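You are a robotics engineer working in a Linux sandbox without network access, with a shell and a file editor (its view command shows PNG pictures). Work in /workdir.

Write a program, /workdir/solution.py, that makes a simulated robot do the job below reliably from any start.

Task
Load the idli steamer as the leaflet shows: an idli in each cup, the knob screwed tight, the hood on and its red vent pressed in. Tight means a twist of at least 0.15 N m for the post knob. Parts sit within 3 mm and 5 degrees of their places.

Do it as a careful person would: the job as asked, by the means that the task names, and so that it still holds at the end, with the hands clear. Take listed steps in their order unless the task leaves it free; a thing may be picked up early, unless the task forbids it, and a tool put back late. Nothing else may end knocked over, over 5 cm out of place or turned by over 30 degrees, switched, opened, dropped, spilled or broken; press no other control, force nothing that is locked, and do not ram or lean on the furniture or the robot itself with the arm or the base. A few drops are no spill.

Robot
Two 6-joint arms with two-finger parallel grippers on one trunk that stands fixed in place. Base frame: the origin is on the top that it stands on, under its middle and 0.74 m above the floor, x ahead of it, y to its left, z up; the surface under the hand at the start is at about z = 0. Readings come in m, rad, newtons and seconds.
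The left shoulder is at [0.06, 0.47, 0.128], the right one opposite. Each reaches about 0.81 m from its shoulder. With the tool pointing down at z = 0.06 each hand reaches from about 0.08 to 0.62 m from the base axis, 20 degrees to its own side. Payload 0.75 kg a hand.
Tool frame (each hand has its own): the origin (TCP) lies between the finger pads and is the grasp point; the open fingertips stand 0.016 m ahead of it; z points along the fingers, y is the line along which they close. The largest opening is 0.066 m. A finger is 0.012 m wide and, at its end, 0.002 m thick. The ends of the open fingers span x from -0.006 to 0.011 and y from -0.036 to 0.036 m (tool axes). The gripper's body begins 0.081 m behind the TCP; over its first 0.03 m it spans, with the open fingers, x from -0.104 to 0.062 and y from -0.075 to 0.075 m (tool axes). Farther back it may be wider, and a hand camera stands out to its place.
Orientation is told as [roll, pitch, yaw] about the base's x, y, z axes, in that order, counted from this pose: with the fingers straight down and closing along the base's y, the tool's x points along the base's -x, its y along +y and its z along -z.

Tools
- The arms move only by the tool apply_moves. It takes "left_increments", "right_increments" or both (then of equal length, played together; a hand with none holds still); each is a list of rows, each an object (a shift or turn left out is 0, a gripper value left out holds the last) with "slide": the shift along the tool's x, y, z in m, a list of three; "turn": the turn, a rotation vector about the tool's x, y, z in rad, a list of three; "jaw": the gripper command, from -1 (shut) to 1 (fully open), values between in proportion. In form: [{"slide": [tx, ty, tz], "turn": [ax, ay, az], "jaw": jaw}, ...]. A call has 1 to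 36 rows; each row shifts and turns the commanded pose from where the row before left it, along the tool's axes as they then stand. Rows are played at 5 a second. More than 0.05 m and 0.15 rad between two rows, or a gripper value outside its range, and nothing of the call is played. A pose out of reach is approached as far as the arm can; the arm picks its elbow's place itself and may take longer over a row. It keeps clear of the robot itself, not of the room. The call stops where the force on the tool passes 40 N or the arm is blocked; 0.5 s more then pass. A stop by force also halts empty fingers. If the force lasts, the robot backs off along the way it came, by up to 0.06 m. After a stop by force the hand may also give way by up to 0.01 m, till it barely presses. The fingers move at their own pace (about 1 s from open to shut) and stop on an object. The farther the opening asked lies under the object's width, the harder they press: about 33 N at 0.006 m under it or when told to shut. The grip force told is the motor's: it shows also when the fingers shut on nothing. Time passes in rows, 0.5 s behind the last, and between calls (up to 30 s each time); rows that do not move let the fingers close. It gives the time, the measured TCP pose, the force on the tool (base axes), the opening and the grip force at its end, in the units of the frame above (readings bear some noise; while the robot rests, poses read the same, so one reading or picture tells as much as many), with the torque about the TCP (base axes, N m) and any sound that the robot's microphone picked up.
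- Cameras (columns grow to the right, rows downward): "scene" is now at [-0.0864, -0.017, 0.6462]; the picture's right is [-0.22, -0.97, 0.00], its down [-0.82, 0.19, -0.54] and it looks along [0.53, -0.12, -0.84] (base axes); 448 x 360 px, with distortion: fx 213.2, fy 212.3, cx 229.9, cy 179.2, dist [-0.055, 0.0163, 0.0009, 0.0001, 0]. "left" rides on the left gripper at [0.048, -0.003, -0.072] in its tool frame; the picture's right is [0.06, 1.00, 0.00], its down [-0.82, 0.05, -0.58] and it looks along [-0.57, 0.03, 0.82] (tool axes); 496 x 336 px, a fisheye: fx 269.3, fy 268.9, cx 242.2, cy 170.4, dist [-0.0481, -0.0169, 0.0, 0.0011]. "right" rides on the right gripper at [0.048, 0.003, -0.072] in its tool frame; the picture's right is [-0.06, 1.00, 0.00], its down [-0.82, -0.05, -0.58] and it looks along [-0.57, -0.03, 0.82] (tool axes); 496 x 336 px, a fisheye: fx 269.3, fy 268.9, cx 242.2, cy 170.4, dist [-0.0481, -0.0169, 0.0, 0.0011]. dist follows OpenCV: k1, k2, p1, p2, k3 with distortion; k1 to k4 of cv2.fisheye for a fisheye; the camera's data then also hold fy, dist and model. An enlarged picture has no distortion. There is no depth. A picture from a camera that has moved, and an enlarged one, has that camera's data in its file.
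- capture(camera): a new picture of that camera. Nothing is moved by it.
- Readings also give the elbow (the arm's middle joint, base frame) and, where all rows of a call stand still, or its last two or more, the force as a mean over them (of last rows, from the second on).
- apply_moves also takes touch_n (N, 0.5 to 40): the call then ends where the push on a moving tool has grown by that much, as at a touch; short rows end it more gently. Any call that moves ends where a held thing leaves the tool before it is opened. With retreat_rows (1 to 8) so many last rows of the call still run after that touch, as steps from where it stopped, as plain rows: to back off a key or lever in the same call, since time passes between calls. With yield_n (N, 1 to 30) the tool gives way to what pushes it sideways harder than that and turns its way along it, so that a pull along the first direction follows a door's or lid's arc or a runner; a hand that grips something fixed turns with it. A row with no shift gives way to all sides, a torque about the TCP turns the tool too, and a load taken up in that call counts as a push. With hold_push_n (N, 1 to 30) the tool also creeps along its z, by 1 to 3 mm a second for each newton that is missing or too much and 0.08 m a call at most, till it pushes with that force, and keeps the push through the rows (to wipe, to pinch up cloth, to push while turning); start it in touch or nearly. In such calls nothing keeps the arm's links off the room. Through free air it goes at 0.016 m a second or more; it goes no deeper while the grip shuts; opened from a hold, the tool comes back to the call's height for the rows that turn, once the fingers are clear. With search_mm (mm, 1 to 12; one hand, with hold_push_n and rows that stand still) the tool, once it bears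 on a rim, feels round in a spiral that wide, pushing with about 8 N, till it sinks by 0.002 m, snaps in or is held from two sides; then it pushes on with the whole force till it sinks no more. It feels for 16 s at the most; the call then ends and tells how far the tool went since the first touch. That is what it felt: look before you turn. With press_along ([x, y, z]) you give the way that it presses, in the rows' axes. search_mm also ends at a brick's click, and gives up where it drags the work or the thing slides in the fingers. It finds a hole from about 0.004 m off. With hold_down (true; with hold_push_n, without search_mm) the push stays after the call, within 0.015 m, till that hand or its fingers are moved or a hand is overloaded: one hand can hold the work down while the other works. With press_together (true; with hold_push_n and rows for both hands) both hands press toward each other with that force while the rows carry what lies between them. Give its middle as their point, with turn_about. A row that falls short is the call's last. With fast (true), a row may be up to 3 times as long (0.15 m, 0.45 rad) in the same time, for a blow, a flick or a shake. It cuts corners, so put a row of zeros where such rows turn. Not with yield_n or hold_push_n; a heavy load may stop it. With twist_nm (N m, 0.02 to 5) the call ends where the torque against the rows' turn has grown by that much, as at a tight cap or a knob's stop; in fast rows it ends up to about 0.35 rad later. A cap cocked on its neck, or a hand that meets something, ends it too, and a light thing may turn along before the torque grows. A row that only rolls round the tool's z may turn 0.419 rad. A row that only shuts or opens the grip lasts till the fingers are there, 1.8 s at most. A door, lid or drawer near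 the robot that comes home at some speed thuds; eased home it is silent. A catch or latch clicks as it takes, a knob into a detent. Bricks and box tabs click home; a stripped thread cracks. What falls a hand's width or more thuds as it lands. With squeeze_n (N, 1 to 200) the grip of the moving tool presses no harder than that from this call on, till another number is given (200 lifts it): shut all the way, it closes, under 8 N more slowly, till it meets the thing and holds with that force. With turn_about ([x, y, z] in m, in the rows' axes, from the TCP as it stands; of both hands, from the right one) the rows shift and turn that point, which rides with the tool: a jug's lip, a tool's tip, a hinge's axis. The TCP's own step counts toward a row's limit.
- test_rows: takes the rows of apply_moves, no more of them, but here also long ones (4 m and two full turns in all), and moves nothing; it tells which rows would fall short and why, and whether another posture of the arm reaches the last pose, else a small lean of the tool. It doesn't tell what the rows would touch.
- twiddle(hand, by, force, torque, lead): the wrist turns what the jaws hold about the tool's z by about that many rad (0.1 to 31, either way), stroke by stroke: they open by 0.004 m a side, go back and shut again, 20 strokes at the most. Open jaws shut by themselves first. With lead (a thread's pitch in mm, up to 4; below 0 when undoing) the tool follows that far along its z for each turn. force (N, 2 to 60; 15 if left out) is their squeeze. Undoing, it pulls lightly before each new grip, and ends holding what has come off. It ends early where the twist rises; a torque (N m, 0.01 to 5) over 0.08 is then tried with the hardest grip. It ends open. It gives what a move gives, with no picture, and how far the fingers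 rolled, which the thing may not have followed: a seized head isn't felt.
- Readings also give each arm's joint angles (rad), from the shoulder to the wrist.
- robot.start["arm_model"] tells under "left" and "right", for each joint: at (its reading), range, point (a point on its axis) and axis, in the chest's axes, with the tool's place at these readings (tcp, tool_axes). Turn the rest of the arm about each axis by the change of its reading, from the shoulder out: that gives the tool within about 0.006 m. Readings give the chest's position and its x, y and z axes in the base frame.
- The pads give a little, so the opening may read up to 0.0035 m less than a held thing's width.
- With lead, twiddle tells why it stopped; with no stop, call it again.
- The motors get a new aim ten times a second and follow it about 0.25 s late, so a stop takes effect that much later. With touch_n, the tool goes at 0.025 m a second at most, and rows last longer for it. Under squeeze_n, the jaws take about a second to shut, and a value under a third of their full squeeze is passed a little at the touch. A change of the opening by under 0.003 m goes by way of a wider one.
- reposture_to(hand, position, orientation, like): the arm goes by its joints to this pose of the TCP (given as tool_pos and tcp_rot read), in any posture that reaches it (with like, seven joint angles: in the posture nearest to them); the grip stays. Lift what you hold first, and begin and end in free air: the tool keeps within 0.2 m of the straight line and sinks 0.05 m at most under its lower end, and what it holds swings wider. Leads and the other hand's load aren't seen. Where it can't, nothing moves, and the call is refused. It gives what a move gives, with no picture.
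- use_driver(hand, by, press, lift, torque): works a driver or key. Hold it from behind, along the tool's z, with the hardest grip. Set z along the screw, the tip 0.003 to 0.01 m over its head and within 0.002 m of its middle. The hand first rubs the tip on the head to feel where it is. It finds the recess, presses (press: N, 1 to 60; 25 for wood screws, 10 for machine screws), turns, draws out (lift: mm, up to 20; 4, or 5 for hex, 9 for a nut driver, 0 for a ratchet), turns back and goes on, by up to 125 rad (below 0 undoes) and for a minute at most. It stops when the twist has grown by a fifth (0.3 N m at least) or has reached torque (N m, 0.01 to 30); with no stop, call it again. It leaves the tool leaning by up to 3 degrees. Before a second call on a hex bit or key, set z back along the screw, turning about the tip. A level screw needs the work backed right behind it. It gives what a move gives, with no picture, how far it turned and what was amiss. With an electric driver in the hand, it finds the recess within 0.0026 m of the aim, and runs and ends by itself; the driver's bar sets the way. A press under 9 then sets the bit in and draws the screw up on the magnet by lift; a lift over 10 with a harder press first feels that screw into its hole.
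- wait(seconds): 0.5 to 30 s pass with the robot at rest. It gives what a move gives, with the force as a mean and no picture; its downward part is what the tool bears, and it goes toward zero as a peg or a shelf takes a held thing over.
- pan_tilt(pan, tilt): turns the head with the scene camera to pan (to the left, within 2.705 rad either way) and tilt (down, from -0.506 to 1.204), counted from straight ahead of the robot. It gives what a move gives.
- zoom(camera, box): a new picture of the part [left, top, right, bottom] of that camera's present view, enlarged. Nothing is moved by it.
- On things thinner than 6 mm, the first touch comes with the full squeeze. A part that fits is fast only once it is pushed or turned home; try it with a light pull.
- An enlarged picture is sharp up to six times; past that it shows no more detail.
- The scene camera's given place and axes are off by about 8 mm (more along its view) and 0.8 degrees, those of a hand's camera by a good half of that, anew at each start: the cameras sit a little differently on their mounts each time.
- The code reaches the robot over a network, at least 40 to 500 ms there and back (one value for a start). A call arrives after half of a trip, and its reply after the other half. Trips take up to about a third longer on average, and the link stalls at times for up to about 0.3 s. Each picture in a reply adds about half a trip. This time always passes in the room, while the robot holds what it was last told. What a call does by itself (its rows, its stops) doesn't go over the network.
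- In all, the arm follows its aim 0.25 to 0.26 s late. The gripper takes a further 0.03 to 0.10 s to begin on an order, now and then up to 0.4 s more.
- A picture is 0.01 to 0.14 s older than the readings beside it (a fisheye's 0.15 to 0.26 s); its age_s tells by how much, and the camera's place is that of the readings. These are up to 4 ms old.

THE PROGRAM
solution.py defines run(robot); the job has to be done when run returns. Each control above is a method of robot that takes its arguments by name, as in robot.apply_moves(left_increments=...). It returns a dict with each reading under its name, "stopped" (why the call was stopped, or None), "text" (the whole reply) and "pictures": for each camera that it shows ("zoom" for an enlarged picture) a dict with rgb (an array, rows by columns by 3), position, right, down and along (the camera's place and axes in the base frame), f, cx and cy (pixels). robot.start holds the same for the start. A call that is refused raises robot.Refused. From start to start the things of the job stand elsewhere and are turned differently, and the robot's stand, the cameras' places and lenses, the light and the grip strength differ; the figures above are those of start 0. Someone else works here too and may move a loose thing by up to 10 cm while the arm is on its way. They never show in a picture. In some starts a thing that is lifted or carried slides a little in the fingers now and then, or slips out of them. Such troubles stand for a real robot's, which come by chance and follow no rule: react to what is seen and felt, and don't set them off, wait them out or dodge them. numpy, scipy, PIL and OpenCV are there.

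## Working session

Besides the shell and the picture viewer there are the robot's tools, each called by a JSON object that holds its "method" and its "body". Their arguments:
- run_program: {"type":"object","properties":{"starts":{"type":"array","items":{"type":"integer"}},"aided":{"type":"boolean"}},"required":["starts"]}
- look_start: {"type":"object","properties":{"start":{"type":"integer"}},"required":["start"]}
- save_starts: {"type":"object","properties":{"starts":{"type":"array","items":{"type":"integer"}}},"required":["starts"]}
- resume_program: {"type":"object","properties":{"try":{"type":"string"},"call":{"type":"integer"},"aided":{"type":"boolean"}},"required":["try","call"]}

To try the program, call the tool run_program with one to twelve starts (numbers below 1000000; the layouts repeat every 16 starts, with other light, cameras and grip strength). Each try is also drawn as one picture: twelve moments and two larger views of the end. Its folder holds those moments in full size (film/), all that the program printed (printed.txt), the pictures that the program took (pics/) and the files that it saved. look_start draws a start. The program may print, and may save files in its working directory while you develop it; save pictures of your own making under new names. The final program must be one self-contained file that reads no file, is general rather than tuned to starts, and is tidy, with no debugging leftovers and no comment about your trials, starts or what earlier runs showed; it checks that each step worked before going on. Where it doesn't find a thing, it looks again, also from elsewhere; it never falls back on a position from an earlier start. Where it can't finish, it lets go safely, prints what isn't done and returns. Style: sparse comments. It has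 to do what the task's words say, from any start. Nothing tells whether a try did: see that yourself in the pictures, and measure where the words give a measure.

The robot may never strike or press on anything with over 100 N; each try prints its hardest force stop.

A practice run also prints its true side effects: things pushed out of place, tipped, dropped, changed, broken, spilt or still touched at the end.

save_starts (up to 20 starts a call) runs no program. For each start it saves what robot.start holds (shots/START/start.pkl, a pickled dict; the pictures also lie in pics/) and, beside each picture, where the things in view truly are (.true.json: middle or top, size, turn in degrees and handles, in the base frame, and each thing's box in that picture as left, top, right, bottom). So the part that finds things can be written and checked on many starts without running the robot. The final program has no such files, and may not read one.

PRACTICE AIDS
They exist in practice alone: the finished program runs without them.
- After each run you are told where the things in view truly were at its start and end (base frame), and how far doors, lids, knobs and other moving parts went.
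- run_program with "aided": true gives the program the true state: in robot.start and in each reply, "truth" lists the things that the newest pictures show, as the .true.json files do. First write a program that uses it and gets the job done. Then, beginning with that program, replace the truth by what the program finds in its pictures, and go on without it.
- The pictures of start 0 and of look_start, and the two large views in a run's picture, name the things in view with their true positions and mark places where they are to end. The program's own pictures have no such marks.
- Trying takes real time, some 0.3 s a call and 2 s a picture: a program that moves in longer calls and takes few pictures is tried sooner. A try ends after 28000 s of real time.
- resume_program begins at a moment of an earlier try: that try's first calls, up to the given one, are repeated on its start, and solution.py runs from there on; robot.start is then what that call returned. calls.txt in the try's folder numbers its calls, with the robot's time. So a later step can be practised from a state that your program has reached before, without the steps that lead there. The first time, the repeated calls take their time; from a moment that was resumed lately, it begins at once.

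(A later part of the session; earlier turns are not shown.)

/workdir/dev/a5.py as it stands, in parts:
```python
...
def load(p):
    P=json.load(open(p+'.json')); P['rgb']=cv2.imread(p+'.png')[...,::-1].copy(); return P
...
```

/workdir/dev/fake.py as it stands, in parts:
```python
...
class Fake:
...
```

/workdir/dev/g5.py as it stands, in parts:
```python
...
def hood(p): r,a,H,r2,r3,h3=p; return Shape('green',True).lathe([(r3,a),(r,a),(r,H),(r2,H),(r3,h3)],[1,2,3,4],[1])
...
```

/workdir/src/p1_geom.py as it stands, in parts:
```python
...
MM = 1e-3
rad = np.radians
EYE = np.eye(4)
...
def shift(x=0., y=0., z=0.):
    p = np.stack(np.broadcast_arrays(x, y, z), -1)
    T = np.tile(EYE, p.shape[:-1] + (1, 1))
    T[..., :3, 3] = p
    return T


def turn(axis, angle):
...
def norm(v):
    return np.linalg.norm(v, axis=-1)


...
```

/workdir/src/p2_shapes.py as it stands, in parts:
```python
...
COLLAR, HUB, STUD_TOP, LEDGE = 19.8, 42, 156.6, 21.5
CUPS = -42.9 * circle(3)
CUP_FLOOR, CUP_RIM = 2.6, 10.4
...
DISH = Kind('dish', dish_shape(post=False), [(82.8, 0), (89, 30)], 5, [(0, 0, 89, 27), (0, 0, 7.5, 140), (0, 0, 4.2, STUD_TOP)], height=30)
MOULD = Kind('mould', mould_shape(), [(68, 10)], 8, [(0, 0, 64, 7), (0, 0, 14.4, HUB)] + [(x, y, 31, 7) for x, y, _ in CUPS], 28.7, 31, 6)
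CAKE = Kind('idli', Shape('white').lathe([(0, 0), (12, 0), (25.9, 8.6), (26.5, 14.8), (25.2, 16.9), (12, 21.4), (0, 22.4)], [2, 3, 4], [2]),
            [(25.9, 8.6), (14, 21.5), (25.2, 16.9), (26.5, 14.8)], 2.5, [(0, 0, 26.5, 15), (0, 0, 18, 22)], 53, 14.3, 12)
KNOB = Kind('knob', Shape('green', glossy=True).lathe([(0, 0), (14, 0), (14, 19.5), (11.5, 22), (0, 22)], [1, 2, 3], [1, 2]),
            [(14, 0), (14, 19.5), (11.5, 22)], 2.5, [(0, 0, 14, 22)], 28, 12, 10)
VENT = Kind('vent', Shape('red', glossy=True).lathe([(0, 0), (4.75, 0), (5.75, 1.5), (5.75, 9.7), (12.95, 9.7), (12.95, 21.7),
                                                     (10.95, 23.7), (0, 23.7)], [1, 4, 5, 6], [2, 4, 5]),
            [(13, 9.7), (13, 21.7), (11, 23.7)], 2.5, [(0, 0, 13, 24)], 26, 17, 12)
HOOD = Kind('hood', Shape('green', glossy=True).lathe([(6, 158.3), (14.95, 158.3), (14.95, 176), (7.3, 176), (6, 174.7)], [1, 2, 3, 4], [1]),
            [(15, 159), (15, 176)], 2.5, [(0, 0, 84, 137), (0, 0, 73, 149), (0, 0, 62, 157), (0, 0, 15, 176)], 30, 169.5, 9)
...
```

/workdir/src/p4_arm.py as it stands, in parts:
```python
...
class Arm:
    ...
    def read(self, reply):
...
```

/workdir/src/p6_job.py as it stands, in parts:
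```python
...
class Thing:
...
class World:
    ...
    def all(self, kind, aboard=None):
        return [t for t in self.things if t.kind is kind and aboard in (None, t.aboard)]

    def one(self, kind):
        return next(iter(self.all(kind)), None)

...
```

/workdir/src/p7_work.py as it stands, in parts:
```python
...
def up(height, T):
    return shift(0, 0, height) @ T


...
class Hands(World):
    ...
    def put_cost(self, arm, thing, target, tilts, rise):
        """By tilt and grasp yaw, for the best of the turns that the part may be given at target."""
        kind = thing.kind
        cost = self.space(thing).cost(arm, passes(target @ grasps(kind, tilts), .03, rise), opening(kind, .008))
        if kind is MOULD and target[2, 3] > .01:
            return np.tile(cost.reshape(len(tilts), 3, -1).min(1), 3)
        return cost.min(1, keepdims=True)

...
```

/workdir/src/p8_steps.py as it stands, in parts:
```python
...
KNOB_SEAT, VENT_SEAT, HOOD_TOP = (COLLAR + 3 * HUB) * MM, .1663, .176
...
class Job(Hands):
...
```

```bash
cd /workdir && cat src/p3_vision.py src/dbg.py
```

```text
# ------------------------------------------------------------------ vision

def stated_pose(picture):
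    T = shift(*picture['position'])
    u, _, v = np.linalg.svd(np.c_[picture['right'], picture['down'], picture['along']])
    T[:3, :3] = u @ v
    return T


class Cam:
    def __init__(self, picture, pose):
        self.pose, self.model, self.k = pose, picture.get('model'), picture.get('dist')
        self.f = np.array([picture['f'], picture.get('fy', picture['f'])])
        self.centre = np.array([picture['cx'], picture['cy']])
        self.rgb = cv2.GaussianBlur(picture['rgb'].astype(np.float32), (0, 0), .7)
        self.size = np.array(self.rgb.shape[1::-1])
        self.blind = np.ones(self.rgb.shape[:2], np.uint8)
        self.blind[3:-3, 3:-3] = 0
        if self.model == 'fisheye':
            self.blind[norm(np.indices(self.size).T - self.centre) > 235] = 1

    def project(self, X):
        C = (np.asarray(X) - self.pose[:3, 3]) @ self.pose[:3, :3]
        if self.model == 'fisheye':
            r = norm(C[..., :2]) + 1e-12
            t = np.minimum(np.arctan2(r, C[..., 2]), 1.45)
            xy = C[..., :2] * (t * np.polyval([*self.k[::-1], 1], t * t) / r)[..., None]
        else:
            xy = C[..., :2] / np.maximum(C[..., 2:], .02 * norm(C)[..., None])
            if self.model == 'radial':
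                k1, k2, p1, p2, k3 = self.k
                r2 = (xy ** 2).sum(-1, keepdims=True)
                xy = xy * (np.polyval([k3, k2, k1, 1], r2) + 2 * (xy * [p2, p1]).sum(-1, keepdims=True)) + r2 * [p2, p1]
        return xy * self.f + self.centre

    def read(self, uv):
        """Colours at the pixels uv, and whether each can be trusted."""
        flat = uv.reshape(-1, 2).astype(np.float32)
        grid = np.resize(flat, (len(flat) // 512 + 1, 512, 2))
        rgb = cv2.remap(self.rgb, grid, None, cv2.INTER_LINEAR, borderMode=cv2.BORDER_REPLICATE)
        x, y = np.moveaxis(np.clip(uv + .5, 0, self.size - 1).astype(int), -1, 0)
        return rgb.reshape(-1, 3)[:len(flat)].reshape(uv.shape[:-1] + (3,)), self.blind[y, x] == 0

    def cover(self, X, rim=.0012):
        """Marks the outline of the points X as not to be used."""
        hull = cv2.convexHull(self.project(X).round().astype(np.int32))
        cv2.fillPoly(self.blind, [hull], 1)
        cv2.polylines(self.blind, [hull], True, 1, int(2 * rim * self.f[0] / norm(X.mean(0) - self.pose[:3, 3])) + 3)

    def box(self, X):
        """The part of the picture to enlarge for the points X; None if that is most of it."""
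        uv = np.clip(self.project(X), 0, self.size)
        middle, half = (uv.min(0) + uv.max(0)) / 2, max(np.ptp(uv, axis=0).max() / 2, 45)
        if half > 150:
            return None
        middle = np.clip(middle, half, self.size - half)
        return [int(v) for v in np.r_[middle - half, middle + half]]


def tint(rgb, colour):
    """How well each pixel fits a named colour, from 0 to 1."""
    a, b = np.moveaxis(np.diff(np.log(rgb + 4), axis=-1), -1, 0)
    if colour == 'green':
        return ramp(a, .03, .2) * ramp(b, -.03, -.18)
    if colour == 'orange':
        return ramp(a + b, -.55, -.85) * ramp(a, -.2, -.33) * ramp(b, -.12, -.28)
    if colour == 'red':
        return ramp(a, -.35, -.55) * ramp(b - .5 * a, -.1, .1)
    if colour == 'white':
        return ramp(a, -.2, -.13) * ramp(a, .14, .08) * ramp(rgb.max(-1), 35, 60)
    if colour == 'dark':
        return ramp(rgb.max(-1), 95, 60)
    return np.ones_like(a)


def likeness(cam, kind, places, blur):
    """How much the picture looks as if the part stood upright at each of the places."""
    view = unit(places + kind.middle - cam.pose[:3, 3])
    across = unit(np.cross(view, [0, 1e-6, 1]))
    ring = circle(28)
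    out = ring[:, :1] * across[:, None] + ring[:, 1:2] * np.cross(view, across)[:, None]
    radius, height = kind.rings[(norm(out[..., :2])[..., None] * kind.rings[:, 0] + out[..., 2:] * kind.rings[:, 1]).argmax(-1)].transpose(2, 0, 1)
    rim = places[:, None] + np.dstack([unit(out[..., :2]) * radius[..., None], height])
    (inner, seen), (outer, also) = (cam.read(cam.project(rim + out * side * blur)) for side in (-1, 1))
    seen &= also
    own = tint(inner, kind.shape.colour)
    if kind is CAKE:
        core = cam.read(cam.project((rim + rim.mean(1, keepdims=True)) / 2))[0]
        score = tint(core, 'white') * (.5 + .5 * own) * ramp(norm(np.log((inner + 20) / (outer + 20))), .02, .16)
        score *= ramp(np.median(core.mean(-1), 1) / (np.median(outer.mean(-1), 1) + 1), .6, .85)[:, None]
    else:
        score = own - tint(outer, kind.shape.colour)
    return (score * seen).sum(1) / np.maximum(seen.sum(1), 14)


def grid(middle, half, pitch):
    x, y = np.meshgrid(*[np.arange(-h, h + 1e-9, p) for h, p in zip(np.broadcast_to(half, 2), np.broadcast_to(pitch, 2))])
    return np.c_[x.ravel(), y.ravel(), np.zeros(x.size)] + middle


def seek(cam, kind, middle, half, count=1, allowed=None):
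    """The best few (score, place) for the part within half of middle, at middle's height."""
    places = grid(middle, half, 1.3 * kind.blur)
    rgb, seen = cam.read(cam.project(places[:, None] + .5 * kind.hull[-24::6] + .5 * kind.hull[-24:].mean(0)))
    if kind is not DISH:
        places = places[((tint(rgb, kind.shape.colour) * seen).sum(1) > .5 * np.maximum(seen.sum(1), 1))]
    if allowed is not None:
        places = places[allowed(places)]
    found = []
    score = likeness(cam, kind, places, 1.3 * kind.blur) if len(places) else np.zeros(0)
    while len(found) < count and (score > .2).any():
        near = grid(places[score.argmax()], kind.blur, kind.blur / 3)
        fine = likeness(cam, kind, near, kind.blur) + likeness(cam, kind, near, kind.blur / 2)
        found.append((fine.max() / 2, near[fine.argmax()]))
        score[norm(places - found[-1][1]) < 1.5 * kind.rings[:, 0].max()] = 0
    return sorted(found, key=lambda f: -f[0])


def mould_pose(cam, place):
    """The mould at place, turned so that its cups lie under the three lobes in the picture."""
    ring = circle(72)
    rgb, seen = cam.read(cam.project(place + np.multiply.outer([.066, .069, .072], ring) + [0, 0, CUP_RIM * MM]))
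    share = tint(rgb, 'orange')
    share = ((share - share[seen].mean()) * seen).sum(0) if seen.any() else np.zeros(72)
    return shift(*place) @ turn('z', np.angle(-share @ (ring[:, 0] + 1j * ring[:, 1]) ** 3) / 3)


def measure(cam, shape, T, reach, others):
    """Seeks each edge of the shape along its normal in the picture, up to reach pixels away."""
    eye = cam.pose[:3, 3]
    X, tangent, out, rim = shape.outline(put(inv(T), eye))
    uv = cam.project(put(T, X))
    k = cam.read(uv)[1] & (rim | (reach < 5 and shape.colour != 'white'))
    for other, U in others:
        k[k] = ~other.hides(put(inv(U) @ T, X[k]), put(inv(U), eye))
    X, tangent, out, rim, uv = X[k], tangent[k], out[k], rim[k], uv[k]
    along = unit(cam.project(put(T, X + tangent * 1e-4)) - uv)
    normal = along[:, ::-1] * [1, -1]
    normal *= np.where(((cam.project(put(T, X + out * 1e-4)) - uv) * normal).sum(1) < 0, -1, 1)[:, None]
    s = np.arange(-reach - 3, reach + 4)
    rgb, seen = cam.read(uv[:, None, None] + s[:, None, None] * normal[:, None, None] + np.c_[[-1.2, 0, 1.2]] * along[:, None, None])
    rgb, own = rgb.mean(2), tint(rgb.mean(2), shape.colour)
    change, hue = rgb[:, 2:] - rgb[:, :-2], unit(rgb[:, 1:-1])
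    if shape.colour == 'green':     # about as bright as the table: a change of colour counts for more than one of shade
        change = 2 * change - 1.4 * hue * (change * hue).sum(-1, keepdims=True)
    slope = norm(change)
    before, peak, after = slope[:, 1:-3], slope[:, 2:-2], slope[:, 3:-1]
    contrast = peak / (rgb[:, 3:-3].mean(2) + 30)
    inner, outer = own[:, :-6], own[:, 6:]
    if shape.glossy:                # its flanks mirror what is round them
        inner, outer = np.maximum(inner, .4), np.where(rim[:, None], outer, np.maximum(outer, .4))
    apart = 1.05 - outer if reach >= 5 and shape.colour != 'white' else 1.3 - .3 * outer
    score = (np.sqrt(contrast) * (peak >= before) * (peak > after) * (contrast > .012) * seen[:, 3:-3, 1]
             * inner * np.where(rim[:, None], apart, outer) * np.exp(-.8 * (s[3:-3] / reach) ** 2))
    best = np.arange(len(X)), score.argmax(1)
    offset = s[3:-3][best[1]] + .5 * (before - after)[best] / np.minimum((before - 2 * peak + after)[best], -1e-6)
    weight = np.minimum(1, contrast[best] / .08) * (score[best] > .04)
    return cam, X, normal, uv + normal * np.where(weight > 0, offset, 9)[:, None], weight, rim


def sharpness(cam, shape, T):
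    """How much the picture changes across the shape's edges."""
    X, tangent, _, _ = shape.outline(put(inv(T), cam.pose[:3, 3]))
    uv = cam.project(put(T, X))
    normal = unit(cam.project(put(T, X + tangent * 1e-4)) - uv)[:, ::-1] * [1, -1]
    rgb, seen = cam.read(uv[:, None] + np.c_[[-1.5, 1.5]] * normal[:, None])
    return np.minimum(norm(rgb[:, 0] - rgb[:, 1]), 8) @ seen.all(1) / max(seen.all(1).sum(), 1)


def narrowing(cam, place, doubt):
    """Search widths in pixels for a pose that may be off by doubt."""
    first = np.clip(doubt * cam.f[0] / norm(place - cam.pose[:3, 3]), 4, 40)
    return np.geomspace(first, 2 if cam.f[0] < 400 else 3, 7).round().astype(int)


class Fit:
    """The pose T at which the shape's edges lie on those in the pictures.

    prior: how far it may be from the first guess, along and about the axes of pivot. share: the part of
    its silhouette that was found. strength: the same, with faint edges counting less. information: how
    firmly the pictures fix the pose.
    """

    def __init__(self, cams, shape, T, reaches, prior, others=(), pivot=EYE):
        guess, stiff, back = T @ pivot, np.diag(1 / np.square(prior)), inv(pivot)
        for reach in reaches:
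            self.marks = [measure(cam, shape, T, reach, others) for cam in cams]
            weight = np.concatenate([m[4] for m in self.marks]) / max(1, reach / 3) ** 2
            for scale in reach / np.array([2, 3, 4, 4]):
                r = self.misfit(T)
                J = np.array([(self.misfit(T @ pivot @ step(d * 1e-5) @ back) - r) / 1e-5 for d in np.eye(6)]).T
                w = weight / (1 + (r / scale) ** 2) ** 2
                self.information = J.T @ (J * w[:, None])
                pull = J.T @ (w * r) + stiff @ gap(inv(guess) @ T @ pivot)
                T = T @ pivot @ step(-np.linalg.solve(self.information + stiff, pull)) @ back
        rim = np.concatenate([m[5] for m in self.marks])
        self.T, self.count = T, rim.sum()
        found = (np.abs(self.misfit(T)) < .6 * reaches[-1]) * rim / max(self.count, 12)
        self.share, self.strength = found.sum(), found @ np.concatenate([m[4] for m in self.marks])
        self.good = self.share > (.7 if shape.glossy or shape.colour == 'white' else .55)

    def misfit(self, T):
        return np.concatenate([((cam.project(put(T, X)) - goal) * normal).sum(1) for cam, X, normal, goal, _, _ in self.marks])



# ==== dev instrumentation (not in the final file)
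import time, traceback, functools, os
LOG=open('dbg.txt','w'); ST=dict(t=0,depth=0,n=0,truth=[],job=None,t0=time.time())
np.set_printoptions(linewidth=220,suppress=True,precision=1)
def log(*a): print('%6.1f'%ST['t'],' '*ST['depth'],*a,file=LOG,flush=True)
def show(cam,fits=(),g=.75):
    im=(255*(np.clip(cam.rgb[...,::-1],0,255)/255.)**g).astype(np.uint8)
    for f in fits:
        for c,X,n,goal,w,rim in f.marks:
            if c is not cam: continue
            uv=cam.project(put(f.T,X))
            for u,r,k in zip(uv,((uv-goal)*n).sum(1),w):
                cv2.circle(im,tuple(int(x) for x in u*8),9,(255,0,255) if k==0 else (255,255,0) if abs(r)<1.5 else (0,0,255),-1,cv2.LINE_AA,3)
    return im
import pickle
REC=dict(calls=[],fits=[],truth=[])
_read=Arm.read
def read(self,reply):
    _read(self,reply)
    if hasattr(self,'command'): REC['calls'].append(dict(call=ST.get('call'),t=ST['t'],side=self.side,q=self.q.copy(),command=self.command.copy(),bias=self.bias.copy(),F=reply[self.side+'_ft_force'],M=reply[self.side+'_moment'],width=self.width,load=self.load and self.load.kind.name,who=[f.name for f in traceback.extract_stack() if f.name!='g'][-7:-1]))
Arm.read=read
_picture=Arm.picture
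def picture(self,points=None):
    cam=_picture(self,points); cam.meta=dict(call=ST.get('call'),last=ST.get('last'),side=self.side,tool=self.tool(),width=self.width,pose=cam.pose); return cam
Arm.picture=picture
_fit=Fit.__init__
def fit_init(self,cams,shape,T,*a,**k):
    _fit(self,cams,shape,T,*a,**k)
    import sys
    who=sys._getframe(1).f_code.co_name
    fr=sys._getframe(1)
    while who in ('<listcomp>','<genexpr>','best_of','fitted'): fr=fr.f_back; who=fr.f_code.co_name
    if who in ('detect','study','find_post','find_fingers') or ST.get('quiet'): return
    ST['n']+=1; name='f%03d_%s'%(ST['n'],who.strip('<>'))
    os.makedirs('fits',exist_ok=True); cv2.imwrite('fits/%s.jpg'%name,show(cams[0],[self]))
    d=gap(inv(T)@self.T)
    REC['fits'].append(dict(name=name,meta=getattr(cams[0],'meta',None),kind=([x.name for x in (DISH,MOULD,CAKE,KNOB,VENT,HOOD) if x.shape is shape]+['post'])[0],guess=T,T=self.T,share=self.share))
    log(name,shape.colour,'share %.2f/%.2f n %d'%(self.share,self.strength,self.count),'at',self.T[:3,3]*1000,'moved',(self.T-T)[:3,3]*1000,'lean %.1f turned %.1f'%(np.degrees(lean(self.T)),np.degrees(d[5])))
Fit.__init__=fit_init
def name_of(a):
    return a.kind.name+str((a.place*1000).round()) if isinstance(a,Thing) else a.side if isinstance(a,Arm) else str((a[:3,3]*1000).round(1)) if getattr(a,'shape',0)==(4,4) else ''
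def traced(cls,name,after=None):
    f=getattr(cls,name)
    @functools.wraps(f)
    def g(self,*a,**k):
        if after is None: log('>',name,*[name_of(x) for x in a])
        ST['depth']+=1
        try: r=f(self,*a,**k)
        except Trouble as e:
            if not getattr(e,'seen',0): log('!! TROUBLE',e); e.seen=1
            raise
        finally: ST['depth']-=1
        if after: log(name,after(self,r,*a,**k))
        return r
    setattr(cls,name,g)
def force(arm): return 'F %s w %.1f'%(np.array(arm.reply[arm.side+'_ft_force']),arm.width*1000)
def off(arm,T): return 'off %s %s'%((arm.tool()@arm.grip-T)[:3,3]*1000,np.degrees(gap(arm.tool()@arm.grip@inv(T))[3:]))
def pose(T): return 'at %s yaw %.0f tilt %.0f'%(T[:3,3]*1000,np.degrees(np.arctan2(-T[0,1],T[1,1])),np.degrees(np.arctan2(-T[2,0],-T[2,2])))
for n in [n for c in (Job,Hands) for n in vars(c) if n in 'stack_mould fill_cup check_tier set_knob screw_knob put_hood press_vent recover take relay set_down inspect thread put_aside push search_mould'.split()]+['calibrate','survey']: traced(Job,n)
traced(Job,'aim',lambda s,r,arm,T,*a,**k: off(arm,T)+' '+force(arm))
traced(Job,'lower',lambda s,r,arm,T,*a,**k: 'to %.1f '%(T[2,3]*1000)+off(arm,T)+' '+force(arm))
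traced(Job,'go',lambda s,r,arm,T,*a,**k: arm.side+' '+pose(T)+' off %s'%((arm.tool()-T)[:3,3]*1000))
traced(Job,'look_at_load',lambda s,r,arm,*a,**k: 'slid %.1f middle in tool %s rot %s '%(r*1000,put(arm.grip,arm.load.kind.middle)*1000,np.degrees(np.arctan2(arm.grip[:2,2],-arm.grip[2,2])))+force(arm))
def tr(*names): return str([(t['centre'],t['yaw'])+((t['tilt'],) if t['tilt'] else ()) for n in names for t in ST['truth'] if t['name']==n])
def wrist(a): return 'q6 %.2f Mz %.2f '%(a.q[5],a.reply[a.side+'_moment'][2])+force(a)+' tcp %s '%(a.tool()[:3,3]*1000)+tr('steamer dish','post knob')
traced(Arm,'press',lambda s,r,*a,**k: '%s '%a+wrist(s))
traced(Arm,'roll',lambda s,r,*a,**k: wrist(s))
def rel():
    d=[t for t in ST['truth'] if t['name']=='steamer dish']
    return d and str([((t['yaw']-d[0]['yaw']+60)%120-60,t['tilt']) for t in sorted(ST['truth'],key=lambda t:t['centre'][2]) if t['name']=='idli mould' and t['centre'][2]>.03])
_inspect=Job.inspect
def inspect(self):
    r=_inspect(self); d=self.one(DISH)
    log('  steamer',d.place*1000,'yaw %.1f'%np.degrees(wrap(heading(d.T)-np.pi/2,THIRD)),'top askew',[round(float(np.degrees(wrap(heading(t.T)-heading(d.T),THIRD))),1) for t in self.tiers[-1:]],'true',tr('steamer dish'),rel()); return r
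Job.inspect=inspect
_detect=Job.detect
def detect(self,cam,kind,middle,half,count):
    r=_detect(self,cam,kind,middle,half,count)
    if kind is DISH or len(r)<count-1: log('  detect',kind.name,len(r),'of',count,[(f.T[:2,3]*1000,round(f.share,2)) for f in r[:1]])
    return r
Job.detect=detect
KINDS={k.name:k for k in (DISH,MOULD,CAKE,KNOB,VENT,HOOD)}
class Saver(pickle.Pickler):
    def persistent_id(s,o): return o.name if isinstance(o,Kind) else 'robot' if isinstance(o,Spy) else 'class '+o.__name__ if isinstance(o,type) and o in (Job,Arm,Thing,Cam) else None
def snapshot(job):
    n=ST.get('call',0); os.makedirs('snap',exist_ok=True); log('snapshot',n)
    Saver(open('snap/%d.pkl'%n,'wb')).dump((job,job.robot.start,ST['t']))
def restore(robot,run,call):
    class Loader(pickle.Unpickler):
        def persistent_load(s,p): return robot if p=='robot' else globals()[p[6:]] if p.startswith('class ') else KINDS[p]
    job,robot.start,ST['t']=Loader(open('/workdir/runs/%s/snap/%d.pkl'%(run,call),'rb')).load(); ST['call']=call
    return job
_attempt=Job.attempt
def attempt(self,action):
    snapshot(self)
    def loud():
        try: action()
        except Trouble: raise
        except Exception: log('!! EXC',traceback.format_exc()); raise
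    loud.__name__=action.__name__
    return _attempt(self,loud)
Job.attempt=attempt
class Spy:
    def __init__(s,r): s.r=r; s.start=r.start; s.Refused=r.Refused
    def __getattr__(s,name):
        f=getattr(s.r,name)
        def g(**k):
            r=f(**k); ST['t']=r.get('time_s',ST['t'])
            if r.get('truth'): ST['truth']=r['truth']
            extra=[l for l in r['text'].split('\n') if not l.startswith(('left_','right_','time_s','chest','head pan'))] if name not in('capture','zoom','pan_tilt') else []
            extra=[l for l in extra if not l.startswith('Played')]
            ST['call']=ST.get('call',0)+1; ST['last']=name
            extra=[l for l in extra if l.strip() and not l.startswith(('stopped: no','truth')) and 'joints allow' not in l]
            if extra or r.get('stopped'): log('  ##',name,r.get('stopped'),'|'.join(extra)[:300])
            if r.get('truth'): REC['truth'].append((ST['call'],r['truth']))
            return r
        return g
_run=run
def run(robot):
    try: DEV(Spy(robot))
    except Exception: log(traceback.format_exc()); print('EXC',traceback.format_exc()[-300:])
    try: log('TRUTH',tr('steamer dish','idli mould','idli','post knob','steamer hood','steam vent'))
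    except Exception: pass
    pickle.dump(REC,open('rec.pkl','wb'))
    log('end; real %.0f s'%(time.time()-ST['t0']))
DEV=_run
```

```bash
cd /workdir && cat dev/moves.py; ls runs | tr '\n' ' '; echo; python3 dev/moves.py $(ls runs | cut -c1-3 | sort -u | tail -9) 2>&1 | tail -50; grep -h "> relay" runs/0{18,20,22}*/dbg.txt | awk '{print $4}' | cut -d'[' -f1 | sort | uniq -c
```

```text
"""moves.py run... : things that moved while not in a hand (from the truth)."""
import pickle,sys,numpy as np
from scipy.optimize import linear_sum_assignment as lsa
for run in sys.argv[1:]:
    R=pickle.load(open('/workdir/runs/%s/rec.pkl'%run,'rb')); calls={c['call']:c for c in R['calls']}; known={}; prev=None; out=[]
    for c,tr in R['truth']:
        cc=calls.get(c); load=cc and cc['load']
        for name in {t['name'] for t in tr}:
            now=np.array([t['centre']+[t['tilt']/1000] for t in tr if t['name']==name]); old=known.get(name)
            if old is None: known[name]=now; continue
            D=np.linalg.norm(old[:,None]-now,axis=-1); i,j=lsa(D)
            new=[k for k in range(len(now)) if k not in j]
            total={'idli':9,'idli mould':3}.get(name,1)
            order=np.argsort(-D[i,j])
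            for n,k in enumerate(order):
                a,b=i[k],j[k]; held=n==0 and any(x and x['load'] and x['load'] in name.split()[-1:] for x in (cc,prev))
                if D[a,b]>.05 and len(old)<total and not held: new.append(b); continue
                if D[a,b]>.0035 and not held and not (now[b][2]>.025 and name!='steamer dish' and D[a,b]<.008):
                    out.append('%s t%.0f %s %s->%s %s'%(c,cc['t'] if cc else -1,name,(old[a]*1000).round().astype(int),(now[b]*1000).round().astype(int),cc and '/'.join(cc['who'][-5:-1])))
                old[a]=now[b]
            known[name]=np.vstack([old,now[new]])
        prev=cc or prev
    print(run,len(out)); print('\n'.join('  '+o for o in out[:22]))
002_start1 003_start0 004_start0 005_start0 005_start6 006_start6 007_start6 008_start16 008_start18 008_start19 008_start21 008_start25 008_start28 009_start0 009_start19 009_start6 010_start19 010_start21 010_start28 010_start6 011_start19 012_start19 013_start32 013_start36 013_start39 013_start43 014_start32 015_start100 015_start101 015_start102 015_start103 015_start104 015_start105 015_start106 015_start107 016_start101 017_start104 018_start108 018_start109 018_start110 018_start111 018_start112 018_start113 018_start114 018_start115 019_start108 019_start109 019_start112 019_start113 019_start114 019_start115 020_start116 020_start117 020_start118 020_start119 020_start120 020_start121 020_start122 020_start123 022_start116 022_start117 022_start119 022_start130 022_start131 022_start135 022_start138 022_start139 
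Traceback (most recent call last):
  File "/workdir/dev/moves.py", line 5, in <module>
    R=pickle.load(open('/workdir/runs/%s/rec.pkl'%run,'rb')); calls={c['call']:c for c in R['calls']}; known={}; prev=None; out=[]
                  ~~~~^^^^^^^^^^^^^^^^^^^^^^^^^^^^^^^^^^^^^
FileNotFoundError: [Errno 2] No such file or directory: '/workdir/runs/013/rec.pkl'
     12 idli
      1 knob
     21 mould
      1 vent
```

```bash
cd /workdir && cat dev/j23.py; cat dev/lib2.py; python3 - <<'E'
import json
for s in range(16):
    seen={}
    for c in ('scene','left','right'):
        for t in json.load(open(f'shots/{s}/pics/000_{c}.true.json'))['things']: seen[(t['name'],tuple(round(x,2) for x in t['centre'][:2]))]=t
    print(s,' '.join('%s(%.2f,%.2f)'%(k[0].split()[-1][:4],*k[1]) for k in sorted(seen) if k[0]!='idli'), 'yaw',[t['yaw'] for k,t in seen.items() if k[0]=='steamer dish'])
E
```

```text
exec(open('/workdir/dev/lib2.py').read())
run='022_start139'; snaps=sorted(int(os.path.basename(p)[:-4]) for p in glob.glob('/workdir/runs/%s/snap/*.pkl'%run))
job=restore(run,snaps[4]); arm=job.right; print(job.leaflets,job.clutter,job.one(HOOD).place); idli=job.all(CAKE,aboard=False)[0]
tilts=np.arange(-40,41,5); np.set_printoptions(precision=1)
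def table(tag):
    for i,cup in enumerate(job.cups()):
        if all(norm(t.place-cup[:3,3])>.02 for t in job.seated(CAKE)): print(tag,(cup[:3,3]*1000),job.put_cost(arm,idli,cup,tilts,.035).ravel())
table('as is')
h=job.one(HOOD); h.missing=True; table('no hood'); h.missing=False
L=job.leaflets; job.leaflets=[]; table('no leaf'); job.leaflets=L
for t in job.seated(CAKE): t.missing=True
table('no idlis')
import sys,pickle,time,glob,json,os; sys.path[:0]=['/workdir','/workdir/dev']
exec(''.join(open(f).read() for f in sorted(glob.glob('/workdir/src/p[1-9]*.py'))))
from view import mont
np.set_printoptions(linewidth=200,suppress=True,precision=2)
KINDS={k.name:k for k in (DISH,MOULD,CAKE,KNOB,VENT,HOOD)}
class Dummy:
    class Refused(Exception): pass
def restore(run,call,robot=None):
    robot=robot or Dummy()
    class Loader(pickle.Unpickler):
        def persistent_load(s,p): return robot if p=='robot' else globals()[p[6:]] if p.startswith('class ') else KINDS[p]
    job,robot.start,t=Loader(open('/workdir/runs/%s/snap/%d.pkl'%(run,call),'rb')).load()
    return job
def rec(run): return pickle.load(open('/workdir/runs/%s/rec.pkl'%run,'rb'))
def pic_of(run,call):
    calls=[int(l.split()[0]) for l in open('/workdir/runs/%s/calls.txt'%run) if l.split()[-1] in('capture','zoom')]
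    pics=[p for p in sorted(glob.glob('/workdir/runs/%s/pics/*.png'%run)) if '/000_' not in p]
    p=pics[calls.index(call)]
    pic=json.load(open(p[:-4]+'.json')); pic['rgb']=cv2.imread(p)[...,::-1]
    return pic
def load_cam(run,meta):
    cam=Cam(pic_of(run,meta['call']),meta['pose'])
    for finger in finger_hulls(meta['width']): cam.cover(put(meta['tool'],finger))
    return cam
def show(cam,fits=(),up=1,g=.75,blind=True):
    im=(255*(np.clip(cam.rgb[...,::-1],0,255)/255.)**g).astype(np.uint8)
    if blind: im[cv2.morphologyEx(cam.blind,cv2.MORPH_GRADIENT,np.ones((2,2),np.uint8))>0]=(0,200,255)
    im=cv2.resize(im,None,fx=up,fy=up,interpolation=cv2.INTER_CUBIC)
    for f in fits:
        for c,X,n,goal,w,rim in f.marks:
            if c is not cam: continue
            uv=cam.project(put(f.T,X))
            for u,r,k in zip(uv,((uv-goal)*n).sum(1),w):
                cv2.circle(im,tuple(int(x) for x in ((u+.5)*up-.5)*8),8,(255,0,255) if k==0 else (255,255,0) if abs(r)<1.2 else (0,0,255),-1,cv2.LINE_AA,3)
    return im
def truth_at(R,call,name):
    out=None
    for c,tr in R['truth']:
        if c>call: break
        now=[t for t in tr if t['name']==name]
        if now: out=now
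    return out
class Replay:
    """Hands out the pictures of a run from a call on."""
    class Refused(Exception): pass
    def __init__(s,run,call):
        s.run=run; s.calls=[int(l.split()[0]) for l in open('/workdir/runs/%s/calls.txt'%run) if l.split()[-1] in('capture','zoom') and int(l.split()[0])>=call]
    def zoom(s,**k): return dict(pictures=dict(zoom=pic_of(s.run,s.calls.pop(0))))
def overviews(run):
    L=[l.split() for l in open('/workdir/runs/%s/calls.txt'%run)]; z=[l[-1]=='zoom' for l in L]
    return [int(L[i][0]) for i in range(1,len(L)-5) if all(z[i:i+6]) and not z[i-1]]
0 moul(0.28,-0.04) moul(0.30,0.12) moul(0.47,0.12) knob(0.25,-0.16) vent(0.53,-0.34) dish(0.40,-0.22) hood(0.51,-0.05) yaw [-95.0]
1 moul(0.28,0.01) moul(0.30,0.17) moul(0.46,0.19) knob(0.22,-0.10) vent(0.16,-0.09) dish(0.38,-0.16) hood(0.51,0.00) yaw [-90.0]
2 moul(0.23,0.06) moul(0.25,0.22) moul(0.41,0.23) knob(0.09,-0.16) vent(0.46,-0.10) dish(0.32,-0.12) hood(0.46,0.05) yaw [-91.0]
3 moul(0.24,0.06) moul(0.25,0.22) moul(0.42,0.26) knob(0.48,-0.15) vent(0.09,-0.03) dish(0.34,-0.12) hood(0.46,0.05) yaw [-91.0]
4 moul(0.28,0.06) moul(0.30,0.22) moul(0.47,0.23) knob(0.14,-0.24) vent(0.53,-0.14) dish(0.38,-0.11) hood(0.51,0.05) yaw [-90.0]
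5 moul(0.28,0.01) moul(0.30,0.17) moul(0.47,0.19) knob(0.23,-0.15) vent(0.52,-0.19) dish(0.38,-0.16) hood(0.51,0.00) yaw [-90.0]
6 moul(0.23,0.06) moul(0.25,0.22) moul(0.42,0.24) knob(0.08,-0.07) vent(0.15,-0.08) dish(0.33,-0.11) hood(0.46,0.05) yaw [-90.0]
7 moul(0.23,0.06) moul(0.25,0.22) moul(0.41,0.23) knob(0.08,-0.08) vent(0.34,0.06) dish(0.33,-0.11) hood(0.46,0.05) yaw [-90.0]
8 moul(0.23,0.17) moul(0.28,0.01) moul(0.47,0.22) knob(0.23,-0.13) vent(0.16,-0.38) dish(0.38,-0.16) hood(0.51,0.00) yaw [-90.0]
9 moul(0.23,0.06) moul(0.25,0.22) moul(0.41,0.23) knob(0.08,0.03) vent(0.47,-0.23) dish(0.33,-0.11) hood(0.46,0.05) yaw [-90.0]
10 moul(0.19,-0.03) moul(0.25,0.18) moul(0.44,0.17) knob(0.52,-0.16) vent(0.02,-0.30) dish(0.38,-0.16) hood(0.51,0.00) yaw [-90.0]
11 moul(0.23,0.06) moul(0.25,0.22) moul(0.42,0.24) knob(0.16,-0.05) vent(0.09,-0.23) dish(0.33,-0.11) hood(0.46,0.05) yaw [-90.0]
12 moul(0.21,0.06) moul(0.25,0.22) moul(0.41,0.23) knob(0.08,-0.23) vent(0.08,-0.31) dish(0.31,-0.12) hood(0.46,0.05) yaw [-90.0]
13 moul(0.28,0.01) moul(0.30,0.17) moul(0.47,0.20) knob(0.15,-0.14) vent(0.16,0.05) dish(0.38,-0.16) hood(0.51,0.00) yaw [-90.0]
14 moul(0.23,0.06) moul(0.25,0.22) moul(0.43,0.23) knob(0.09,-0.08) vent(0.19,-0.08) dish(0.33,-0.11) hood(0.46,0.05) yaw [-90.0]
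15 moul(0.23,0.06) moul(0.25,0.22) moul(0.41,0.23) knob(0.12,-0.01) vent(0.14,-0.11) dish(0.33,-0.11) hood(0.46,0.05) yaw [-90.0]
```

```bash
cd /workdir && python3 dev/moves.py $(ls runs | grep -E '^0(13|15|18|20|22)_') 2>&1 | grep -E "dish|hood|knob|vent|mould|^0" | cut -c1-170 | head -90
```

```text
013_start32 0
013_start36 2
  24 t54 steamer dish [ 375 -110   79    0]->[350 -93  79   0] view/go/follow/play
013_start39 1
  36 t75 idli mould [250 217  21   0]->[168 221  21   0] view/go/follow/play
013_start43 0
015_start100 1
  505 t789 steamer dish [ 369 -116   79    0]->[ 366 -118   79    0] screw_knob/stroke/roll/play
015_start101 4
  23 t44 steamer dish [ 375 -160   79    0]->[ 405 -165   79    0] view/go/follow/play
  598 t1077 steamer hood [199  71 119  55]->[211  55  84  92] release/slide/follow/play
  599 t1078 steamer hood [211  55  84  92]->[227  62  83  91] attempt/loud/recover/jaws
015_start102 2
  63 t131 steamer dish [ 325 -110   79    0]->[ 324 -105   79    0] lower/slide/follow/play
015_start103 0
015_start104 2
015_start105 0
015_start106 1
  23 t44 steamer dish [ 375 -160   79    0]->[ 399 -179   79    0] view/go/follow/play
015_start107 0
018_start108 0
018_start109 0
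018_start110 1
018_start111 0
018_start112 0
018_start113 1
018_start114 1
  167 t269 steamer dish [ 323 -121   79    0]->[ 327 -121   79    0] lower/slide/follow/play
018_start115 0
020_start116 0
020_start117 0
020_start118 0
020_start119 0
020_start120 0
020_start121 0
020_start122 0
020_start123 1
  179 t302 steamer dish [ 325 -110   79    0]->[ 328 -108   79    0] lower/slide/follow/play
022_start116 1
  429 t833 steamer dish [ 374 -109   79    0]->[ 370 -110   79    0] screw_knob/stroke/roll/play
022_start117 2
  521 t1049 steam vent [ 522 -194   12    0]->[ 524 -192   12    3] press_vent/take/grasp/jaws
022_start119 0
022_start130 0
022_start131 2
  19 t28 idli mould [250 217  21   0]->[199 208  21   0] view/go/follow/play
  475 t784 steamer dish [ 348 -119   79    0]->[ 343 -120   79    0] screw_knob/stroke/roll/play
022_start135 1
  79 t150 steamer dish [ 325 -110   79    0]->[ 325 -106   79    0] lower/slide/follow/play
022_start138 3
022_start139 0
```

View /workdir/start0/pics/000_scene.png

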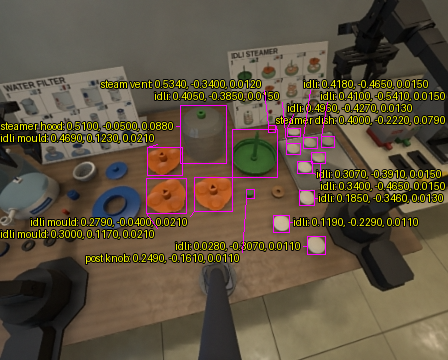

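```bash
cd /workdir && cat > dev/lay.py <<'E'
exec(open('/workdir/dev/lib2.py').read())
import types, fake
S=types.SimpleNamespace(**globals())
NAMES={'steamer dish':DISH,'idli mould':MOULD,'idli':CAKE,'post knob':KNOB,'steam vent':VENT,'steamer hood':HOOD}
LX=[.565,.545,.545,.515,.59,.59,.535,.555,.565,.525,.585,.515,.52,.59,.555,.52]
LY=[-.2,-.14,-.06,-.04,-.07,-.11,-.06,-.07,-.1,-.05,-.11,-.05,-.04,-.1,-.07,-.06]
def layout(s):
    f=fake.Fake(s,S); job=Job(f)
    for c in ('scene','left','right'):
        for t in json.load(open(f'/workdir/shots/{s}/pics/000_{c}.true.json'))['things']:
            k=NAMES[t['name']]; T=shift(*t['centre'][:2],max(t['foot_top_z'][0],0))@turn('z',rad(t['yaw']+90))@shift(.0049 if k is MOULD else 0)
            if not any(norm(T[:3,3]-U.place)<.005 for U in job.things): job.things.append(Thing(k,T))
    job.leaflets=[(LX[s%16],LY[s%16]-.4,LY[s%16]),(LX[s%16],.27,.8)]; job.pad=0; job.calibrated=True
    return job
E
cat > dev/j30.py <<'E'
exec(open('/workdir/dev/lay.py').read())
def costs(job):
    arm,dish=job.right,job.one(DISH); keep=job.things; out=[]
    job.things=[t for t in keep if t.kind in (DISH,HOOD)]
    worst=dict(m=0,c=0)
    for n in range(3):
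        h=(COLLAR+HUB*n)*MM; m=Thing(MOULD,up(h,dish.T))
        worst['m']=max(worst['m'],job.put_cost(arm,m,m.T,np.arange(35,56,10),STUD_TOP*MM-h+.015).min())
        job.things=job.things+[m]
        for cup in CUPS:
            T=m.T@shift(*(cup+[0,0,CUP_FLOOR])*MM); worst['c']=max(worst['c'],job.put_cost(arm,Thing(CAKE,T),T,np.arange(-25,26,5),.035).min())
    k=job.put_cost(arm,Thing(KNOB,EYE),up(STUD_TOP*MM,dish.T),np.zeros(1),.035).min()
    hd=job.put_cost(arm,job.one(HOOD),up(LEDGE*MM,dish.T),np.arange(40,61,5),.175).min()
    v=job.put_cost(arm,Thing(VENT,EYE),up(LEDGE*MM+HOOD_TOP,dish.T),np.arange(0,31,10),.03).min()
    job.things=keep
    return np.array([worst['m'],worst['c'],k,hd,v])
for s in map(int,sys.argv[1:]):
    job=layout(s); dish=job.one(DISH); T0=dish.T.copy(); hood=job.one(HOOD)
    print('layout',s,dish.place,hood.place,'leaf',job.leaflets[0],costs(job))
    for dx in np.arange(.1,-.11,-.025):
        row=''
        for dy in np.arange(.1,-.11,-.025):
            dish.T=shift(dx,dy)@T0; p=dish.place
            ok=np.hypot(dx,dy)<.101 and norm(p-hood.place)>.175 and p[0]+.089<job.leaflets[0][0] and all(norm(p-t.place)>.15 for t in job.all(MOULD))
            if not ok: row+='%12s'%'.'; continue
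            c=costs(job); s1='mckhv'[c.argmax()]+'%.0f'%min(c.max(),99)
            if c.max()>8:
                hood.missing=True; c=costs(job); hood.missing=False; s1+='/'+'mckhv'[c.argmax()]+'%.0f'%min(c.max(),99)
            row+='%12s'%s1
        print('%5.0f'%(dx*1000),row,flush=True)
E
(OMP_NUM_THREADS=1 timeout 550 python3 dev/j30.py 0 4 > tmp/a.txt 2>&1 &  OMP_NUM_THREADS=1 timeout 550 python3 dev/j30.py 1 6 > tmp/b.txt 2>&1; wait); cat tmp/a.txt tmp/b.txt
```

```text
layout 0 [ 0.4  -0.22  0.  ] [ 0.51 -0.05  0.  ] leaf (0.565, -0.6000000000000001, -0.2) [0.09 1.33 0.   0.   0.  ]
  100            .           .           .           .           .           .           .           .           .
   75            .           .           .           .      c29/c0          c2          c1           .           .
   50            .           .           .           .      c99/m0          c2          c0          c0           .
   25            .           .           .           .      c27/m0          c1          c0          c0           .
    0            .           .           .      c99/m0          c1          c0          c0          m0          m0
  -25            .           .      c99/m0          c4          c1          c0          m0          m0           .
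  -50            .           .           .          c1          c0          m0          m0          m0           .
  -75            .           .           .          m0          m0          m0          m0           .           .
 -100            .           .           .           .          m0           .           .           .           .
layout 4 [ 0.38 -0.11  0.  ] [0.51 0.05 0.  ] leaf (0.59, -0.47000000000000003, -0.07) [0.06 1.7  0.01 0.   0.  ]
  100            .           .           .           .           .           .           .           .           .
   75            .           .           .           .           .      c28/c2          c1           .           .
   50            .           .           .           .      c99/c4          c2          c0          c0           .
   25            .           .           .           .          c6          c1          c0          m0           .
    0            .           .           .          c6          c2          c0          m0          m0          m0
  -25            .           .           .          c2          c0          m0          m0          m0           .
  -50            .           .           .          c0          c0          m0          m0          m0           .
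  -75            .           .           .           .          c0          m0          m0           .           .
 -100            .           .           .           .          m0           .           .           .           .
layout 1 [ 0.38 -0.16  0.  ] [0.51 0.   0.  ] leaf (0.545, -0.54, -0.14) [0.07 1.62 0.   0.   0.  ]
  100            .           .           .           .           .           .           .           .           .
   75            .           .           .           .           .      c28/c0          c1           .           .
   50            .           .           .           .      c99/c0          c2          c0          c0           .
   25            .           .           .           .          c6          c1          c0          m0           .
    0            .           .           .          c5          c2          c0          m0          m0          m0
  -25            .           .           .          c2          c0          m0          m0          m0           .
  -50            .           .           .          m0          m0          m0          m0          m0           .
  -75            .           .           .           .          m0          m0          m0           .           .
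 -100            .           .           .           .          m0           .           .           .           .
layout 6 [ 0.33 -0.11  0.  ] [0.46 0.05 0.  ] leaf (0.535, -0.46, -0.06) [0.07 1.75 0.   0.   0.  ]
  100            .           .           .           .           .           .           .           .           .
   75            .           .           .           .           .      c28/c0          c1           .           .
   50            .           .           .           .      c99/c0          c2          c0          c0           .
   25            .           .           .           .          c6          c1          c0          m0           .
    0            .           .           .          c6          c2          c0          m0          m0          m0
  -25            .           .           .          c2          c0          m0          m0          m0           .
  -50            .           .           .          c0          m0          m0          m0          m0           .
  -75            .           .           .           .          m0          m0          m0           .           .
 -100            .           .           .           .          m0           .           .           .           .
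```

```bash
cd /workdir && for r in $(ls runs | grep -E '^0(08|09|10|13|15|18|20|22)_'); do python3 - $r <<'E'
import sys,re,os
r=sys.argv[1]
if not os.path.exists(f'runs/{r}/dbg.txt'): sys.exit()
L=open(f'runs/{r}/dbg.txt').read().split('\n'); n=0; kind=None; out=[]; kinds=''
for l in L:
    m=re.search(r'> take \w* ?(idli|mould|knob|vent|hood)',l)
    if m: n+=1; kind=m.group(1); kinds+=kind[0]
    if 'left the' in l or 'leaves' in l or 'not in the fingers' in l: out.append('OUT%d%s'%(n,kind[0] if kind else ''))
    m=re.search(r'look_at_load slid ([\d.]+)',l)
    if m and float(m.group(1))>3.5: out.append('s%d%s%.0f'%(n,kind[0] if kind else '',float(m.group(1))))
o=[]
for x in out:
    if x not in o: o.append(x)
print(r[:3],r[9:],kinds,' '.join(o))
E
done
```

```text
009 0 miiimiiiimmmiiikhhhhvv 
009 19  
009 6  
010 19 mmmmkhv 
010 21 mmmmk 
010 28 mmm 
010 6 mmmmkhv 
013 32 miiimiiimiiikhv 
013 36 miiiimmiiiimmiiikhvv OUT10i
013 39  
013 43 miiimiiimmiii 
015 100 miiiimmiiimmiiikhv s3i4 s4i4 s5i4 s9i6 s16k5 s16k4
015 101 vmiiimiiimmiiikhh s5i4 s14i5 s16h7
015 102 miiiimiiimmiiikhv s3i4
015 103 miiiimiiimmiiikhvvvvvvv OUT2i
015 104 miiiimiiimmiiikhhvvvv s2i4 s5i4 s10m5
015 105 kmiiimiiimmiiikhhv s3i7
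015 106 kmiiimiiiimmiiiikhvv s9i7 OUT9i OUT13i
015 107 miiiimiiimmiiikhv s2i4 OUT3i s5i5
018 108 miiimiiimmiiikhv 
018 109 miiimiiimmiiikhv s7i4
018 110 miiiimiiimmiiikhv s10m5 s13i5 s13i4 s14i4
018 111 miiimiiimmiiikhv s8i4
018 112 miiimiiimiiiikhv OUT11i
018 113 miiimiiimmiiikhv s1m6 s6i4
018 114 miiimiiimmiiikhv s1m4 s5m11 s8i4 s16v4
018 115 miiimiiimmiiiikhv s1m4 OUT11i s16h4
020 116  
020 117  
020 118 miiimiiimmiiikhv 
020 119 miiiiimiiimmiiiiiiiii 
020 120 miiimiiimmiiikhv s1m4 s12i6
020 121 kmiiimiiimmiiikhv 
020 122 miiiimiiimmiiikhv s2i6
020 123 miiimiiimmiiikhv s12i6 s16v6
022 116 miiimmiiiimmiiikhhv s8i5 s17h8 OUT17h
022 117 miiimiiimmiiikhv s12i6
022 119 miiimiiimmiiikhvv 
022 130 miiivmiiimmiiikhv 
022 131 miiimiiiiimmiiiikhv s1m4 s6i5 OUT7i s14i5 OUT15i
022 135 miiimiiiimmiiikhv s6i8 s10m5
022 138 miiiimiiimmiiiikhv 
022 139 miiiiiiiiiiii s4i6 s4i4 OUT10i OUT13i
```

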